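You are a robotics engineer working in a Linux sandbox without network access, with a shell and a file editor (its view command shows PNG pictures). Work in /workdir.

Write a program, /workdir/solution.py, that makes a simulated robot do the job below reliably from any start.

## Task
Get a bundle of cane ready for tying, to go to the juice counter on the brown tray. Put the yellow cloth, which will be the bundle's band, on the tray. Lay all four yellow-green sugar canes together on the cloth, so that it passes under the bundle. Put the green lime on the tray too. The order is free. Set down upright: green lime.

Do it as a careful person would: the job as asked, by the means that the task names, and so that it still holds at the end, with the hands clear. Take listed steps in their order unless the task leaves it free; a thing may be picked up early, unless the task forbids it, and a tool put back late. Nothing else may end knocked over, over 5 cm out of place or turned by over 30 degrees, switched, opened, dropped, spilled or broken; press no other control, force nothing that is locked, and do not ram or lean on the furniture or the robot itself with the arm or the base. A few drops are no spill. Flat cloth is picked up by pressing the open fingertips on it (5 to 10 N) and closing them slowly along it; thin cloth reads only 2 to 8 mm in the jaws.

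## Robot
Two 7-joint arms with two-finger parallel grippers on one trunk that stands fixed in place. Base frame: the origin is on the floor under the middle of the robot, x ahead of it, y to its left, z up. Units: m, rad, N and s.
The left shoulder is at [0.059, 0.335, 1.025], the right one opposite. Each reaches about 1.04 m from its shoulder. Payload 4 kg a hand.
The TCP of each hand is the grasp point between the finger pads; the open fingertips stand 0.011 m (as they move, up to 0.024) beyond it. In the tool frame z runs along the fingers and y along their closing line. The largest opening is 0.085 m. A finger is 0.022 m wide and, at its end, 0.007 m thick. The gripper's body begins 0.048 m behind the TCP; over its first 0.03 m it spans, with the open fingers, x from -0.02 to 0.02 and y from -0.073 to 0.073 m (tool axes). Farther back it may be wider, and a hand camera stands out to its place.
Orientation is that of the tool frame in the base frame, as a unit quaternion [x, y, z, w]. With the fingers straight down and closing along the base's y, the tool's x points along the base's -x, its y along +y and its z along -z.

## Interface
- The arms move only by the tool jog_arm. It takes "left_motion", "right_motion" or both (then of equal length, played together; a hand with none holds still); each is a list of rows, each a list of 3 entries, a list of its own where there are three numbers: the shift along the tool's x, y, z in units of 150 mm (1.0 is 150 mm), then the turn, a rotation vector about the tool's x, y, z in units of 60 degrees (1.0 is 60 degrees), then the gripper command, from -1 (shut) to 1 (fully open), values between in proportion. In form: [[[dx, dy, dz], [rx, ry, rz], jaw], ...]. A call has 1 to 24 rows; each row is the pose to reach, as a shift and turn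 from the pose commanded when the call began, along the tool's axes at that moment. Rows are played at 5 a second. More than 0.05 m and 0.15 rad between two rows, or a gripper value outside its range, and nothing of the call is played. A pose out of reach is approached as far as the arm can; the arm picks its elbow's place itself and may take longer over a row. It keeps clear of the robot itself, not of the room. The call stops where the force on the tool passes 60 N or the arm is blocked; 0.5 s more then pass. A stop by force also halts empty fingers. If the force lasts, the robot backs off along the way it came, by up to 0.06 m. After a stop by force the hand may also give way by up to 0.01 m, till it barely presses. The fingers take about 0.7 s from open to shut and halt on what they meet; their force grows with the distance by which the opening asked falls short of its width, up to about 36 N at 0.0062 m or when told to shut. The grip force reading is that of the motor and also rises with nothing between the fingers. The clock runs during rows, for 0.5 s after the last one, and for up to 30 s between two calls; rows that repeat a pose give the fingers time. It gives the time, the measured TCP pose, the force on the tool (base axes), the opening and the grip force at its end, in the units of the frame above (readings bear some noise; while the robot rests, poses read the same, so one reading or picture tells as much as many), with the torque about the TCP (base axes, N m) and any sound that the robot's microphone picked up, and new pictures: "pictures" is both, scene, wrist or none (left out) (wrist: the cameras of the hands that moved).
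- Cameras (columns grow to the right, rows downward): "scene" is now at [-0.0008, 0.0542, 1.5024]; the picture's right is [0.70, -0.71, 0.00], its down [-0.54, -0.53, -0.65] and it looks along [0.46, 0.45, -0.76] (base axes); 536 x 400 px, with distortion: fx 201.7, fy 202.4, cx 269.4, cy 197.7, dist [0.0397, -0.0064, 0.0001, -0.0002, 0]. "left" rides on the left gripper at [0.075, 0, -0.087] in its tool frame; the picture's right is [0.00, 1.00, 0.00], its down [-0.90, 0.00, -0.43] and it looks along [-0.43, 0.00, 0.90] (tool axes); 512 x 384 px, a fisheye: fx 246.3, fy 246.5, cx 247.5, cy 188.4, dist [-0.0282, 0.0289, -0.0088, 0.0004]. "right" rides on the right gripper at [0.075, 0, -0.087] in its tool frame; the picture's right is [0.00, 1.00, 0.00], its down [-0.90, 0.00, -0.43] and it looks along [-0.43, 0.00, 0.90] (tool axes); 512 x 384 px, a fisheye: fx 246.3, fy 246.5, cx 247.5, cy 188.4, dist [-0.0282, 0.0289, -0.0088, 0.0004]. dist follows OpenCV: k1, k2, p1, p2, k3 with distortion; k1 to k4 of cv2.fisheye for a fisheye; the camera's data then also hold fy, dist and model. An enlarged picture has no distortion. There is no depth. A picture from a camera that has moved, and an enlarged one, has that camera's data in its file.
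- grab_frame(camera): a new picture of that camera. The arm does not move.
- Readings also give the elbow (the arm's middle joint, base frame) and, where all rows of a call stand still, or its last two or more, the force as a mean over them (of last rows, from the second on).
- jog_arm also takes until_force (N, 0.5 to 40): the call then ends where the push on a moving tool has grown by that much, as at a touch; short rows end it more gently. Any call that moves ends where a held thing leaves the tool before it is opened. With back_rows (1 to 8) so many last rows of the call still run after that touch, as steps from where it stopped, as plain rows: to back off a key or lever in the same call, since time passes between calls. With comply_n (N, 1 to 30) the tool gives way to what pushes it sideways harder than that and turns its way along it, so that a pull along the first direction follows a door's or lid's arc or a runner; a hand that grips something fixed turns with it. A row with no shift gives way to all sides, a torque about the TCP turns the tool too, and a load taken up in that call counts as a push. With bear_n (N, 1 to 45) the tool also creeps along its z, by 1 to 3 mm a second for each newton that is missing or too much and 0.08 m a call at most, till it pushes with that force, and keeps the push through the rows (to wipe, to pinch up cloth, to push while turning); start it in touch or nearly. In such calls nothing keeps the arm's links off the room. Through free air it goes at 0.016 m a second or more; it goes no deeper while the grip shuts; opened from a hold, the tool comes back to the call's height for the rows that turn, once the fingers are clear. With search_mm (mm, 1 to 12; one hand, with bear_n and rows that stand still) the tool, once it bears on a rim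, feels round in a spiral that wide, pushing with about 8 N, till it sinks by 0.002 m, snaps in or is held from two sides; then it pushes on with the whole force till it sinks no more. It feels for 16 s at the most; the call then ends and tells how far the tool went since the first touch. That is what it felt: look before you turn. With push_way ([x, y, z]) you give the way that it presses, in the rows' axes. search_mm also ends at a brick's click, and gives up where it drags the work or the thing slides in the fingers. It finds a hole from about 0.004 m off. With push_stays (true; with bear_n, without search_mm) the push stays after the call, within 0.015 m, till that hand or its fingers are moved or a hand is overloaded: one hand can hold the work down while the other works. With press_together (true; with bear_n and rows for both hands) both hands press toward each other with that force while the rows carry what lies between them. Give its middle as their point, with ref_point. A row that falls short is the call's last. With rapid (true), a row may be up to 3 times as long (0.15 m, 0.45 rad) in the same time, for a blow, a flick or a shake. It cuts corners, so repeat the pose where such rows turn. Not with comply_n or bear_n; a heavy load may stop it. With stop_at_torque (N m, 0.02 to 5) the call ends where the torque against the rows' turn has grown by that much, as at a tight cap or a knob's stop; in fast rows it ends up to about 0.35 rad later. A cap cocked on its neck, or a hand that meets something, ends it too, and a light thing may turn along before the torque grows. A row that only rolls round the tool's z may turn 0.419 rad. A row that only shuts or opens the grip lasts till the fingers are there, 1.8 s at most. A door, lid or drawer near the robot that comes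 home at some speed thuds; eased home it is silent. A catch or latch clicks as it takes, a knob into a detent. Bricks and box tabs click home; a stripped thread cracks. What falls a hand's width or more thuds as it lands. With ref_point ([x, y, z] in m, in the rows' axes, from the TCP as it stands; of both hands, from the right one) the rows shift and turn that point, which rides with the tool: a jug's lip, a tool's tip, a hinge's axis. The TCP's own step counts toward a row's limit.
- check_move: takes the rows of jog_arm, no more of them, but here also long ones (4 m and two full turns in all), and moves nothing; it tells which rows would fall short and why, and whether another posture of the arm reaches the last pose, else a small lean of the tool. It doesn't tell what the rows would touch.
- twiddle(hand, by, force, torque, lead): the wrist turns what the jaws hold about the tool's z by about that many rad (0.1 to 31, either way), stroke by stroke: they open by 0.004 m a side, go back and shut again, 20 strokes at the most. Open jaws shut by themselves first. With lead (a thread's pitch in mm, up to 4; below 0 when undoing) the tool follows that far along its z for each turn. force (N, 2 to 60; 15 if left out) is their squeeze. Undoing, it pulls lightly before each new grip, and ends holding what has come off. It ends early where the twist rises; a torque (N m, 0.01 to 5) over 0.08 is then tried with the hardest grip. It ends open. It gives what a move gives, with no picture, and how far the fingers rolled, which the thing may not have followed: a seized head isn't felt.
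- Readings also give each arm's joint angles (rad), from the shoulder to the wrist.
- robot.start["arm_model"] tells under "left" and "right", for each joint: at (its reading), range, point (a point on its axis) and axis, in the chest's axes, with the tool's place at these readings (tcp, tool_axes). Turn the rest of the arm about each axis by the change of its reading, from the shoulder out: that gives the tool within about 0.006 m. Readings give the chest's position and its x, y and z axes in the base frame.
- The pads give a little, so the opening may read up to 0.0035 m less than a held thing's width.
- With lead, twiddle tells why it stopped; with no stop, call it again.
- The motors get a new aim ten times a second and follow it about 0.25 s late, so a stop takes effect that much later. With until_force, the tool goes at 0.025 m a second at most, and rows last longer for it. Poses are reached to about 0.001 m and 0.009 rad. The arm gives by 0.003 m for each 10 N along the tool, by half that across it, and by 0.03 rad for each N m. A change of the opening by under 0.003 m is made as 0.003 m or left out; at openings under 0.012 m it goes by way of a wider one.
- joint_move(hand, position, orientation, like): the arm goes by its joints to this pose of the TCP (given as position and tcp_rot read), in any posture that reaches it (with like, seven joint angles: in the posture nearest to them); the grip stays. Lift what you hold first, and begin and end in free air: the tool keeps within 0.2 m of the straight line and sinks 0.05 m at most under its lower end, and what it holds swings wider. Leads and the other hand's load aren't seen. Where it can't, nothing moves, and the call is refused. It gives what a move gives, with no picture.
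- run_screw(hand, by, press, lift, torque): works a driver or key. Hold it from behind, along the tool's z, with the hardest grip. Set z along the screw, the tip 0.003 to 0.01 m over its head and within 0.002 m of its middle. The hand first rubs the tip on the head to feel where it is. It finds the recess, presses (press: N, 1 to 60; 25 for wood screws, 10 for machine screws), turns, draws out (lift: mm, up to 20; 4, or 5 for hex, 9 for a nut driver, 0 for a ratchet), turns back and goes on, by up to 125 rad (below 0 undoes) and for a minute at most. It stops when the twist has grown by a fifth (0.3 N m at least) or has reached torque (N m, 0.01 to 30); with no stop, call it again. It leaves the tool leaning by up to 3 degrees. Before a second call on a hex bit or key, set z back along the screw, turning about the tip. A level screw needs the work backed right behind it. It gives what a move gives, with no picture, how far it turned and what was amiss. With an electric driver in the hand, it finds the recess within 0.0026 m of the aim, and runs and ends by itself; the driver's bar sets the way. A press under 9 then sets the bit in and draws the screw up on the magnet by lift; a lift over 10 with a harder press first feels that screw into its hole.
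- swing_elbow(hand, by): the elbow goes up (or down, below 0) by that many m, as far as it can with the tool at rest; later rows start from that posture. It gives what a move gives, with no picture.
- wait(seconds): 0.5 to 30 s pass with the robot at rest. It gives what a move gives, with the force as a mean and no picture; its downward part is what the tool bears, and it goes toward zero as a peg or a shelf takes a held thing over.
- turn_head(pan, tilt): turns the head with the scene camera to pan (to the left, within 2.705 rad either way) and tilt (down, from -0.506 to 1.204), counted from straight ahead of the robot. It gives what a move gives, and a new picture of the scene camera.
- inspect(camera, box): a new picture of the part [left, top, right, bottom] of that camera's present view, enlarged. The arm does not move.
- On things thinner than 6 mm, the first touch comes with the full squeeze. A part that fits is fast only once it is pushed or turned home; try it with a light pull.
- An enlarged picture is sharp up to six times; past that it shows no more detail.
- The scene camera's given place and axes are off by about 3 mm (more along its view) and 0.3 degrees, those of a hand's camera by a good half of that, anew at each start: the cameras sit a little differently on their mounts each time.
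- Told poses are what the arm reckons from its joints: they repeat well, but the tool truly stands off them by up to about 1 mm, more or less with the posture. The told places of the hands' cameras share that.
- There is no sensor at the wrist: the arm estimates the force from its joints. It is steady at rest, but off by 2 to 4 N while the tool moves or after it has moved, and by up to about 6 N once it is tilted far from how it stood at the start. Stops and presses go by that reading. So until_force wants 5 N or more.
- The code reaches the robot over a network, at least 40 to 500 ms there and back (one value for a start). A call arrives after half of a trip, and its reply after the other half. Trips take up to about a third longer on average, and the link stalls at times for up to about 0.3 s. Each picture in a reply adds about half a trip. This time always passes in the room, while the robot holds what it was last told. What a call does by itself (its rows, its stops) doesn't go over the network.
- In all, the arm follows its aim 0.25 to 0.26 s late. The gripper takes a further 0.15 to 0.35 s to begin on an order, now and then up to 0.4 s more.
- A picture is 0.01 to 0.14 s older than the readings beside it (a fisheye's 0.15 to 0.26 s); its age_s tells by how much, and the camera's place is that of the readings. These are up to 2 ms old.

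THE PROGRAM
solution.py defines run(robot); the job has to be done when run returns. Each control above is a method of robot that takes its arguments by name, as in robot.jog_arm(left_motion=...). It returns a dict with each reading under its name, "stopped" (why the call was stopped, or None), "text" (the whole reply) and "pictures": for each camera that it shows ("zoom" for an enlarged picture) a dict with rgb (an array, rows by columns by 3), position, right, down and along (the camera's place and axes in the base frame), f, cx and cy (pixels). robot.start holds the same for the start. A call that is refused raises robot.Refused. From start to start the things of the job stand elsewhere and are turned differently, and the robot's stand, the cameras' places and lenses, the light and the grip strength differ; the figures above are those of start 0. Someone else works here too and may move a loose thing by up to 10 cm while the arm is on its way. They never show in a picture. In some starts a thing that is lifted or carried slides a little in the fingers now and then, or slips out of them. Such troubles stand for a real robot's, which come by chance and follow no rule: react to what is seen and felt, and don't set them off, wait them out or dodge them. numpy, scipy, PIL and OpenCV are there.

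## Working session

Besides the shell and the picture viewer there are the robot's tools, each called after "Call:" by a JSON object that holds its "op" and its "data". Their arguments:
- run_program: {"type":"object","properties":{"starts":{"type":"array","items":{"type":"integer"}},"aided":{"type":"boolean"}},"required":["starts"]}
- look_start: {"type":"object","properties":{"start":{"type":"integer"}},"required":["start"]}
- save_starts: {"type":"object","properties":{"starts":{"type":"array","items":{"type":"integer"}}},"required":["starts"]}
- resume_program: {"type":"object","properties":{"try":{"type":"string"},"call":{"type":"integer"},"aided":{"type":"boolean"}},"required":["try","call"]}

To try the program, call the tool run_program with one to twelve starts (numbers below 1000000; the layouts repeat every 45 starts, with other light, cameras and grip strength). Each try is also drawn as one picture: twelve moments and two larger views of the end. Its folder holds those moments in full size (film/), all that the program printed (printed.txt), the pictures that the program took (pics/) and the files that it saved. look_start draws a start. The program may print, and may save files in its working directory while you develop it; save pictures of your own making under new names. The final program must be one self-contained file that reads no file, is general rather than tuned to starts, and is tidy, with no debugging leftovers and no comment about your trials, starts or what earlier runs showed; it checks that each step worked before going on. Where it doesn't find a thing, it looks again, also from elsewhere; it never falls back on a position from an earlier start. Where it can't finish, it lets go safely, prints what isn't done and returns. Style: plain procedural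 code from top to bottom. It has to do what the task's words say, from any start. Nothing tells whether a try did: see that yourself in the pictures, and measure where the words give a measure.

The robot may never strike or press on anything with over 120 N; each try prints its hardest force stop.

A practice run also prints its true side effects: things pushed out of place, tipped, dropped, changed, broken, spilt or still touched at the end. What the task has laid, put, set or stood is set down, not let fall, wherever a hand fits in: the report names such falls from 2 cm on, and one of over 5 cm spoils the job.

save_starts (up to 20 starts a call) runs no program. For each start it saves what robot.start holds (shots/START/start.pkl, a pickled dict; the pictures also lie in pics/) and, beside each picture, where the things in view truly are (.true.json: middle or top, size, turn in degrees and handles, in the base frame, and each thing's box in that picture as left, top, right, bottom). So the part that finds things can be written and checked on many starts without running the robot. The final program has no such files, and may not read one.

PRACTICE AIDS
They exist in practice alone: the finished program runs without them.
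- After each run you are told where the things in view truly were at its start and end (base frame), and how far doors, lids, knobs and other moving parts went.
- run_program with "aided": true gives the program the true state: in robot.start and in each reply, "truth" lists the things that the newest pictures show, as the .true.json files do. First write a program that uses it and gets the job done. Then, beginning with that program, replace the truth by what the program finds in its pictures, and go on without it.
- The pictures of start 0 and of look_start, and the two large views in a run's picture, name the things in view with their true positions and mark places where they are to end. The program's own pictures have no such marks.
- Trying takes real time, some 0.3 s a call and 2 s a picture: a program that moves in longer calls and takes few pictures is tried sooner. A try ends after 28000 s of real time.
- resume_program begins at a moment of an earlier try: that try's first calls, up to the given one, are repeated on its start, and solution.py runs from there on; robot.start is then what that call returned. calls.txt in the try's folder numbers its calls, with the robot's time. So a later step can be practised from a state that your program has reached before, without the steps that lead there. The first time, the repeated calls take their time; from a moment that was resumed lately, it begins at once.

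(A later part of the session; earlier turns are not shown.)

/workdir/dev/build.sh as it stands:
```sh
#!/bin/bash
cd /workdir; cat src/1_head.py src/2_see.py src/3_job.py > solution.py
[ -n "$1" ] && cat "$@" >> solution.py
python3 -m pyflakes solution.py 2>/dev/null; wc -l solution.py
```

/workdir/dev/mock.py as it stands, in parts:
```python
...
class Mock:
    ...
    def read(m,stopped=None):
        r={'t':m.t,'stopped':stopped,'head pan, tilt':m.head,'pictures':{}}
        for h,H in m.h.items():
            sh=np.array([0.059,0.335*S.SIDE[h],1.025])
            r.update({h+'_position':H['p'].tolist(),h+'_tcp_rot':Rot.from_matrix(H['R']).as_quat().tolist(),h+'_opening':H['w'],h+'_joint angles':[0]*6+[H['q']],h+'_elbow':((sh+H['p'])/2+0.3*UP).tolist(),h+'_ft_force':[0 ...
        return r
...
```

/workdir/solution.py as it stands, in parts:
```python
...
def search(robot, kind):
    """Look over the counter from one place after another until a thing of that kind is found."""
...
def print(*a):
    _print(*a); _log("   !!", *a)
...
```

Call:
{"op": "run_program", "data": {"starts": [99,102,108,113,114,94], "aided": true}}

```text
start 99: the program ran to its end; ended at 379 s after 137 calls; force stops 0; side effects: none; picture: runs/040_start99/film.png
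truly, at the start (base frame, m): yellow wiping cloth middle [0.647, -0.002, 0.901], its own corners [[0.536, 0.112, 0.901], [0.531, -0.106, 0.902], [0.751, -0.112, 0.901], [0.756, 0.106, 0.902]], 100% lying open; tray1 top [0.66, 0.34, 0.904], turned 180.0 degrees; sugar cane middle [0.75, -0.16, 0.914], turned -90.0 degrees; sugar cane middle [0.75, -0.225, 0.914], turned -90.0 degrees; sugar cane middle [0.75, -0.29, 0.914], turned -90.0 degrees; sugar cane middle [0.75, -0.35, 0.914], turned -90.0 degrees; green lime middle [0.822, 0.054, 0.926], turned -57.0 degrees
truly, at the end (base frame, m): yellow wiping cloth middle [0.662, 0.28, 0.905], its own corners [[0.544, 0.377, 0.905], [0.553, 0.183, 0.906], [0.772, 0.191, 0.905], [0.759, 0.381, 0.905]], 92% lying open; tray1 top [0.66, 0.341, 0.904], turned -180.0 degrees; sugar cane middle [0.664, 0.297, 0.919], turned 89.0 degrees; sugar cane middle [0.663, 0.326, 0.919], turned -90.0 degrees; sugar cane middle [0.665, 0.268, 0.919], turned -91.0 degrees; sugar cane middle [0.667, 0.239, 0.919], turned -90.0 degrees; green lime middle [0.702, 0.467, 0.93], turned -24.0 degrees; washed lettuce middle [0.595, 0.73, 0.93], turned -109.0 degrees; side plate middle [0.595, 0.73, 0.91], turned 27.0 degrees; serving tray middle [0.66, 0.341, 0.909], turned -180.0 degrees
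truly, parts that move: kitchen scale tare button slides from 0 (shut) to 2 (open) mm: -0 at the start, -0 to -0 on the way, -0 at the end; vegetable bench top drawer slides from 0 (shut) to 432 (open) mm: 0 at the start, 0 to 0 on the way, 0 at the end; salad spinner crank turns from 0 (shut) to 360 (open) degrees: 0 at the start, 0 to 0 on the way, 0 at the end; spray bottle trigger turns from 0 (shut) to 20 (open) degrees: -0 at the start, -0 to -0 on the way, -0 at the end; sanitiser dispenser button slides from 0 (shut) to 4 (open) mm: -0 at the start, -0 to -0 on the way, -0 at the end; salad spinner basket turns from 0 (shut) to 360 (open) degrees: 0 at the start, 0 to 0 on the way, 0 at the end; salad spinner lid turns from 0 (shut) to 85 (open) degrees: -0 at the start, -0 to -0 on the way, -0 at the end
the cane has slipped out; looking again
the cane has slipped out; looking again
LEAN 0 toward 40, tray, truly 0
done

start 102: the program ran to its end; ended at 367 s after 141 calls; force stops 0; side effects: none; picture: runs/040_start102/film.png
truly, at the start (base frame, m): yellow wiping cloth middle [0.647, 0.048, 0.901], its own corners [[0.536, 0.162, 0.901], [0.531, -0.056, 0.902], [0.751, -0.062, 0.901], [0.756, 0.156, 0.902]], 100% lying open; tray1 top [0.66, 0.39, 0.904], turned 180.0 degrees; sugar cane middle [0.75, -0.11, 0.914], turned -90.0 degrees; sugar cane middle [0.75, -0.175, 0.914], turned -90.0 degrees; sugar cane middle [0.75, -0.24, 0.914], turned -90.0 degrees; sugar cane middle [0.75, -0.3, 0.914], turned -90.0 degrees; green lime middle [0.866, 0.202, 0.926], turned 7.0 degrees; serving tray middle [0.66, 0.39, 0.909], turned 180.0 degrees
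truly, at the end (base frame, m): yellow wiping cloth middle [0.661, 0.331, 0.905], its own corners [[0.545, 0.424, 0.905], [0.55, 0.241, 0.906], [0.77, 0.24, 0.905], [0.763, 0.424, 0.906]], 88% lying open; tray1 top [0.66, 0.39, 0.904], turned 180.0 degrees; sugar cane middle [0.661, 0.375, 0.919], turned -90.0 degrees; sugar cane middle [0.662, 0.289, 0.919], turned 90.0 degrees; sugar cane middle [0.66, 0.346, 0.919], turned -90.0 degrees; sugar cane middle [0.661, 0.318, 0.919], turned -90.0 degrees; green lime middle [0.708, 0.515, 0.93], turned 39.0 degrees; washed lettuce middle [0.595, 0.78, 0.93], turned -109.0 degrees; side plate middle [0.595, 0.78, 0.91], turned 27.0 degrees; serving tray middle [0.66, 0.39, 0.909], turned 180.0 degrees
truly, parts that move: kitchen scale tare button slides from 0 (shut) to 2 (open) mm: -0 at the start, -0 to -0 on the way, -0 at the end; vegetable bench top drawer slides from 0 (shut) to 432 (open) mm: 0 at the start, 0 to 0 on the way, 0 at the end; spray bottle trigger turns from 0 (shut) to 20 (open) degrees: -0 at the start, -0 to -0 on the way, -0 at the end; salad spinner crank turns from 0 (shut) to 360 (open) degrees: 0 at the start, 0 to 0 on the way, 0 at the end; salad spinner basket turns from 0 (shut) to 360 (open) degrees: 0 at the start, 0 to 0 on the way, 0 at the end; salad spinner lid turns from 0 (shut) to 85 (open) degrees: -0 at the start, -0 to -0 on the way, -0 at the end; sanitiser dispenser button slides from 0 (shut) to 4 (open) mm: -0 at the start, -0 to -0 on the way, -0 at the end
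the lime has slipped out; looking again
the cane has slipped out; looking again
the cane has slipped out; looking again
LEAN 0 toward 20, tray, truly 0
done

start 108: the program ran to its end; ended at 472 s after 184 calls; force stops 0; side effects: none; picture: runs/040_start108/film.png
truly, at the start (base frame, m): yellow wiping cloth middle [0.647, 0.048, 0.901], its own corners [[0.536, 0.162, 0.901], [0.531, -0.056, 0.902], [0.751, -0.062, 0.901], [0.756, 0.156, 0.902]], 100% lying open; tray1 top [0.66, 0.39, 0.904], turned 180.0 degrees; sugar cane middle [0.75, -0.11, 0.914], turned -90.0 degrees; sugar cane middle [0.75, -0.175, 0.914], turned -90.0 degrees; sugar cane middle [0.75, -0.24, 0.914], turned -90.0 degrees; sugar cane middle [0.75, -0.3, 0.914], turned -90.0 degrees; green lime middle [0.84, 0.131, 0.926], turned 134.0 degrees; serving tray middle [0.66, 0.39, 0.909], turned 180.0 degrees
truly, at the end (base frame, m): yellow wiping cloth middle [0.666, 0.331, 0.905], its own corners [[0.561, 0.437, 0.905], [0.544, 0.247, 0.906], [0.763, 0.226, 0.905], [0.779, 0.417, 0.906]], 91% lying open; tray1 top [0.66, 0.39, 0.904], turned 180.0 degrees; sugar cane middle [0.666, 0.38, 0.919], turned -90.0 degrees; sugar cane middle [0.667, 0.323, 0.919], turned -90.0 degrees; sugar cane middle [0.664, 0.352, 0.919], turned -90.0 degrees; sugar cane middle [0.668, 0.294, 0.919], turned -90.0 degrees; green lime middle [0.702, 0.517, 0.93], turned 157.0 degrees; washed lettuce middle [0.595, 0.78, 0.93], turned -109.0 degrees; side plate middle [0.595, 0.78, 0.91], turned 27.0 degrees; serving tray middle [0.66, 0.39, 0.909], turned 180.0 degrees
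truly, parts that move: kitchen scale tare button slides from 0 (shut) to 2 (open) mm: -0 at the start, -0 to -0 on the way, -0 at the end; vegetable bench top drawer slides from 0 (shut) to 432 (open) mm: 0 at the start, 0 to 0 on the way, 0 at the end; spray bottle trigger turns from 0 (shut) to 20 (open) degrees: -0 at the start, -0 to -0 on the way, -0 at the end; salad spinner crank turns from 0 (shut) to 360 (open) degrees: 0 at the start, 0 to 0 on the way, 0 at the end; sanitiser dispenser button slides from 0 (shut) to 4 (open) mm: -0 at the start, -0 to -0 on the way, -0 at the end; salad spinner basket turns from 0 (shut) to 360 (open) degrees: 0 at the start, 0 to 0 on the way, 0 at the end; salad spinner lid turns from 0 (shut) to 85 (open) degrees: -0 at the start, -0 to -0 on the way, -0 at the end
the lime has slipped out; looking again
the cane has slipped out; looking again
the cane has slipped out; looking again
LEAN 76 toward 110, tray, truly 76
the lime lies tipped; standing it up
LEAN 76 toward 10, counter, truly 76
LEAN 0 toward 30, counter, truly 0
LEAN 0 toward 5, tray, truly 0
done

start 113: the program ran to its end; ended at 535 s after 186 calls; force stops 0; side effects: none; picture: runs/040_start113/film.png
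truly, at the start (base frame, m): yellow wiping cloth middle [0.647, -0.002, 0.901], its own corners [[0.536, 0.112, 0.901], [0.531, -0.106, 0.902], [0.751, -0.112, 0.901], [0.756, 0.106, 0.902]], 100% lying open; tray1 top [0.66, 0.34, 0.904], turned 180.0 degrees; sugar cane middle [0.75, -0.16, 0.914], turned -90.0 degrees; sugar cane middle [0.75, -0.225, 0.914], turned -90.0 degrees; sugar cane middle [0.75, -0.29, 0.914], turned -90.0 degrees; sugar cane middle [0.75, -0.35, 0.914], turned -90.0 degrees; green lime middle [0.834, -0.044, 0.926], turned -79.0 degrees
truly, at the end (base frame, m): yellow wiping cloth middle [0.661, 0.285, 0.906], its own corners [[0.548, 0.377, 0.905], [0.548, 0.199, 0.906], [0.768, 0.201, 0.905], [0.766, 0.371, 0.909]], 83% lying open; tray1 top [0.66, 0.34, 0.904], turned 180.0 degrees; sugar cane middle [0.663, 0.326, 0.919], turned -89.0 degrees; sugar cane middle [0.664, 0.297, 0.919], turned -89.0 degrees; sugar cane middle [0.666, 0.267, 0.919], turned -89.0 degrees; sugar cane middle [0.664, 0.238, 0.919], turned -89.0 degrees; green lime middle [0.702, 0.469, 0.93], turned -31.0 degrees; washed lettuce middle [0.595, 0.73, 0.93], turned -109.0 degrees; side plate middle [0.595, 0.73, 0.91], turned 27.0 degrees; serving tray middle [0.66, 0.34, 0.909], turned 180.0 degrees
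truly, parts that move: kitchen scale tare button slides from 0 (shut) to 2 (open) mm: -0 at the start, -0 to -0 on the way, -0 at the end; vegetable bench top drawer slides from 0 (shut) to 432 (open) mm: 0 at the start, 0 to 0 on the way, 0 at the end; spray bottle trigger turns from 0 (shut) to 20 (open) degrees: -0 at the start, -0 to -0 on the way, -0 at the end; salad spinner crank turns from 0 (shut) to 360 (open) degrees: 0 at the start, 0 to 0 on the way, 0 at the end; sanitiser dispenser button slides from 0 (shut) to 4 (open) mm: -0 at the start, -0 to -0 on the way, -0 at the end; salad spinner basket turns from 0 (shut) to 360 (open) degrees: 0 at the start, 0 to 0 on the way, 0 at the end; salad spinner lid turns from 0 (shut) to 85 (open) degrees: -0 at the start, -0 to -0 on the way, -0 at the end
the lime has slipped out; looking again
the cane has slipped out; looking again
LEAN 76 toward 110, tray, truly 76
the lime lies tipped; standing it up
LEAN 76 toward 10, counter, truly 76
LEAN 0 toward 30, counter, truly 0
LEAN 0 toward 35, tray, truly 0
done

start 114: the program ran to its end; ended at 416 s after 162 calls; force stops 0; side effects: none; picture: runs/040_start114/film.png
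truly, at the start (base frame, m): yellow wiping cloth middle [0.647, 0.048, 0.901], its own corners [[0.536, 0.162, 0.901], [0.531, -0.056, 0.902], [0.751, -0.062, 0.901], [0.756, 0.156, 0.902]], 100% lying open; tray1 top [0.66, 0.39, 0.904], turned 180.0 degrees; sugar cane middle [0.75, -0.11, 0.914], turned -90.0 degrees; sugar cane middle [0.75, -0.175, 0.914], turned -90.0 degrees; sugar cane middle [0.75, -0.24, 0.914], turned -90.0 degrees; sugar cane middle [0.75, -0.3, 0.914], turned -90.0 degrees; green lime middle [0.85, 0.068, 0.926], turned -97.0 degrees; serving tray middle [0.66, 0.39, 0.909], turned 180.0 degrees
truly, at the end (base frame, m): yellow wiping cloth middle [0.662, 0.326, 0.905], its own corners [[0.546, 0.425, 0.905], [0.553, 0.229, 0.906], [0.773, 0.234, 0.905], [0.758, 0.427, 0.905]], 92% lying open; tray1 top [0.66, 0.391, 0.904], turned -180.0 degrees; sugar cane middle [0.664, 0.312, 0.919], turned 89.0 degrees; sugar cane middle [0.662, 0.371, 0.919], turned -90.0 degrees; sugar cane middle [0.663, 0.342, 0.919], turned -90.0 degrees; sugar cane middle [0.663, 0.283, 0.919], turned -91.0 degrees; green lime middle [0.704, 0.516, 0.93], turned -61.0 degrees; washed lettuce middle [0.595, 0.78, 0.93], turned -109.0 degrees; side plate middle [0.595, 0.78, 0.91], turned 27.0 degrees; serving tray middle [0.66, 0.391, 0.909], turned -180.0 degrees
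truly, parts that move: kitchen scale tare button slides from 0 (shut) to 2 (open) mm: -0 at the start, -0 to -0 on the way, -0 at the end; vegetable bench top drawer slides from 0 (shut) to 432 (open) mm: 0 at the start, 0 to 0 on the way, 0 at the end; spray bottle trigger turns from 0 (shut) to 20 (open) degrees: -0 at the start, -0 to -0 on the way, -0 at the end; salad spinner crank turns from 0 (shut) to 360 (open) degrees: 0 at the start, 0 to 0 on the way, 0 at the end; sanitiser dispenser button slides from 0 (shut) to 4 (open) mm: -0 at the start, -0 to -0 on the way, -0 at the end; salad spinner basket turns from 0 (shut) to 360 (open) degrees: 0 at the start, 0 to 0 on the way, 0 at the end; salad spinner lid turns from 0 (shut) to 85 (open) degrees: -0 at the start, -0 to -0 on the way, -0 at the end
the cane has slipped out; looking again
the cane has slipped out; looking again
LEAN 0 toward 10, tray, truly 0
done

start 94: the program ran to its end; ended at 428 s after 160 calls; force stops 0; side effects: none; picture: runs/040_start94/film.png
truly, at the start (base frame, m): yellow wiping cloth middle [0.647, -0.002, 0.901], its own corners [[0.536, 0.112, 0.901], [0.531, -0.106, 0.902], [0.751, -0.112, 0.901], [0.756, 0.106, 0.902]], 100% lying open; tray1 top [0.623, 0.347, 0.904], turned -90.0 degrees; sugar cane middle [0.75, -0.16, 0.914], turned -90.0 degrees; sugar cane middle [0.75, -0.225, 0.914], turned -90.0 degrees; sugar cane middle [0.75, -0.29, 0.914], turned -90.0 degrees; sugar cane middle [0.75, -0.35, 0.914], turned -90.0 degrees; green lime middle [0.898, 0.088, 0.926], turned -49.0 degrees; serving tray middle [0.623, 0.347, 0.909], turned -90.0 degrees
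truly, at the end (base frame, m): yellow wiping cloth middle [0.578, 0.342, 0.906], its own corners [[0.479, 0.445, 0.922], [0.475, 0.258, 0.906], [0.695, 0.256, 0.905], [0.647, 0.438, 0.906]], 75% lying open; tray1 top [0.623, 0.347, 0.904], turned -90.0 degrees; sugar cane middle [0.582, 0.384, 0.92], turned -91.0 degrees; sugar cane middle [0.584, 0.355, 0.92], turned -92.0 degrees; sugar cane middle [0.586, 0.326, 0.919], turned -91.0 degrees; sugar cane middle [0.585, 0.297, 0.92], turned 89.0 degrees; green lime middle [0.773, 0.422, 0.93], turned -25.0 degrees; washed lettuce middle [0.595, 0.73, 0.93], turned -109.0 degrees; side plate middle [0.595, 0.73, 0.91], turned 27.0 degrees; serving tray middle [0.623, 0.347, 0.909], turned -90.0 degrees
truly, parts that move: kitchen scale tare button slides from 0 (shut) to 2 (open) mm: -0 at the start, -0 to -0 on the way, -0 at the end; vegetable bench top drawer slides from 0 (shut) to 432 (open) mm: 0 at the start, 0 to 0 on the way, 0 at the end; salad spinner crank turns from 0 (shut) to 360 (open) degrees: 0 at the start, 0 to 0 on the way, 0 at the end; vegetable bench middle drawer slides from 0 (shut) to 432 (open) mm: 0 at the start, 0 to 0 on the way, 0 at the end; spray bottle trigger turns from 0 (shut) to 20 (open) degrees: -0 at the start, -0 to -0 on the way, -0 at the end; sanitiser dispenser button slides from 0 (shut) to 4 (open) mm: -0 at the start, -0 to -0 on the way, -0 at the end; salad spinner basket turns from 0 (shut) to 360 (open) degrees: 0 at the start, 0 to 0 on the way, 0 at the end; salad spinner lid turns from 0 (shut) to 85 (open) degrees: -0 at the start, -0 to -0 on the way, -0 at the end
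the cane has slipped out; looking again
the cane has slipped out; looking again
LEAN 0 toward 0, tray, truly 0
done
```

```bash
cd /workdir; sh dev/build.sh; python3 - <<'E'
import ast,re
s=open('solution.py').read(); t=ast.parse(s)
names=[n.name for n in t.body if isinstance(n,(ast.FunctionDef,ast.ClassDef))]
for n in t.body:
    if isinstance(n,ast.Assign):
        names+=[x.id for tg in n.targets for x in ast.walk(tg) if isinstance(x,ast.Name)]
    if isinstance(n,(ast.Import,ast.ImportFrom)): names+=[a.asname or a.name for a in n.names]
used=[x.id for x in ast.walk(t) if isinstance(x,ast.Name) and isinstance(x.ctx,ast.Load)]
print('unused',[n for n in names if n not in used]); print('dups',[n for n in set(names) if names.count(n)>1])
for f in ast.walk(t):
    if isinstance(f,ast.FunctionDef):
        st={x.id for x in ast.walk(f) if isinstance(x,ast.Name) and isinstance(x.ctx,ast.Store)}|{a.arg for a in f.args.args}
        ld={x.id for x in ast.walk(f) if isinstance(x,ast.Name) and isinstance(x.ctx,ast.Load)}
        if st-ld-{'_'}: print(f.name,st-ld-{'_'})
import builtins
allst={x.id for x in ast.walk(t) if isinstance(x,ast.Name) and isinstance(x.ctx,ast.Store)}|{a.arg for x in ast.walk(t) if isinstance(x,ast.arguments) for a in x.args+([x.kwarg] if x.kwarg else [])}|set(names)|{x.name for x in ast.walk(t) if isinstance(x,(ast.FunctionDef,ast.ExceptHandler))}
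print('undefined',set(used)-allst-set(dir(builtins)))
print('long',[i for i,l in enumerate(s.splitlines(),1) if len(l)>120])
print([l for l in s.splitlines() if re.search(r'open\(|truth|pickle|debug|trial|layout',l)])
E
grep -n "print(" solution.py; grep -n "#" solution.py | cut -c1-150
```

```text
1405 solution.py
unused ['run']
dups []
undefined set()
long []
[]
345:        print(f"the {hand} arm keeps its posture: {refusal}")
1252:        print("the lime lies tipped; standing it up")
1358:        print(f"{trouble}; setting it down here")
1375:        print(f"{trouble}; going on")
1398:            print(f"{trouble}; looking again")
1404:        print(f"the hands could not be drawn back: {trouble}")
1405:    print("not done: " + ", ".join(name for name, _, _ in undone) if undone else "done")
21:# The things
36:# The upright lime's peel, as red over green: rings from top to bottom, each from -x round by -y
47:RESTING_POSES = np.array(list(product(  # the lean's heading, the lean, and which of its eight sides is down
50:# The dispenser on the wall, whose spout juts out low over the counter
55:# The robot
67:HAND_BALLS = np.array([  # x, y, z in the tool frame and radius: fingers, knuckles, cameras, body, wrist
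73:# The handling
77:LEAST_ROOM = -0.02  # the boxes and balls that stand for the things and the hand are generous
79:MOST_GRIP_TILT = {"lime": MOST_TILT, "cane": 0.98}  # any flatter, and the hand's body touches the cane
80:SLOT_PITCH = 0.042  # a cane and room for a finger
86:state = {}  # the last reading, the things as last seen, and counts of the attempts made
93:# ---------------------------------------------------------------- geometry
150:# ---------------------------------------------------------------- moving
368:# ---------------------------------------------------------------- seeing
450:    warm = (red > np.maximum(0.255 - 0.3 * yellow, -0.08)) | (rgb[..., 0] > 244)  # overexposure clips the red
570:    weights = mask * np.where(view["deep brown"], 1.0, 0.25)  # reflections in the counter are paler
711:# ---------------------------------------------------------------- keeping track of the things
824:# ---------------------------------------------------------------- the places on the tray
918:# ---------------------------------------------------------------- the cloth
933:    opening = np.clip(2 * (obstacle_distance(start, state["tray"]) - FINGER_THICKNESS), 0, opening)  # off the rim
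1024:# ---------------------------------------------------------------- carrying a cane or the lime
1045:    stretch = 0.07 * max(0, tilt - MOST_TILT)  # a flat hand holds higher up and nearer the tips
1127:                if is_lime and tilt > 0.9:  # level, under the spout
1152:    if not width - 0.009 < opening_of(hand) < width + 0.0003:  # any wider, and something else is in the jaws too
1185:        if plan["room"] < (LEAST_ROOM if stage else LEAST_ROOM - 0.03):  # a first look may show more room
1242:    misfits[RESTING_POSES[:, 1] > 0] *= 1.2  # upright is the likeliest
1307:    if least_tilt(hand, middle + (across.max() + 0.025) * aside, state["axis"]) > MOST_TILT:  # the far side is too far
1347:# ---------------------------------------------------------------- the job
```

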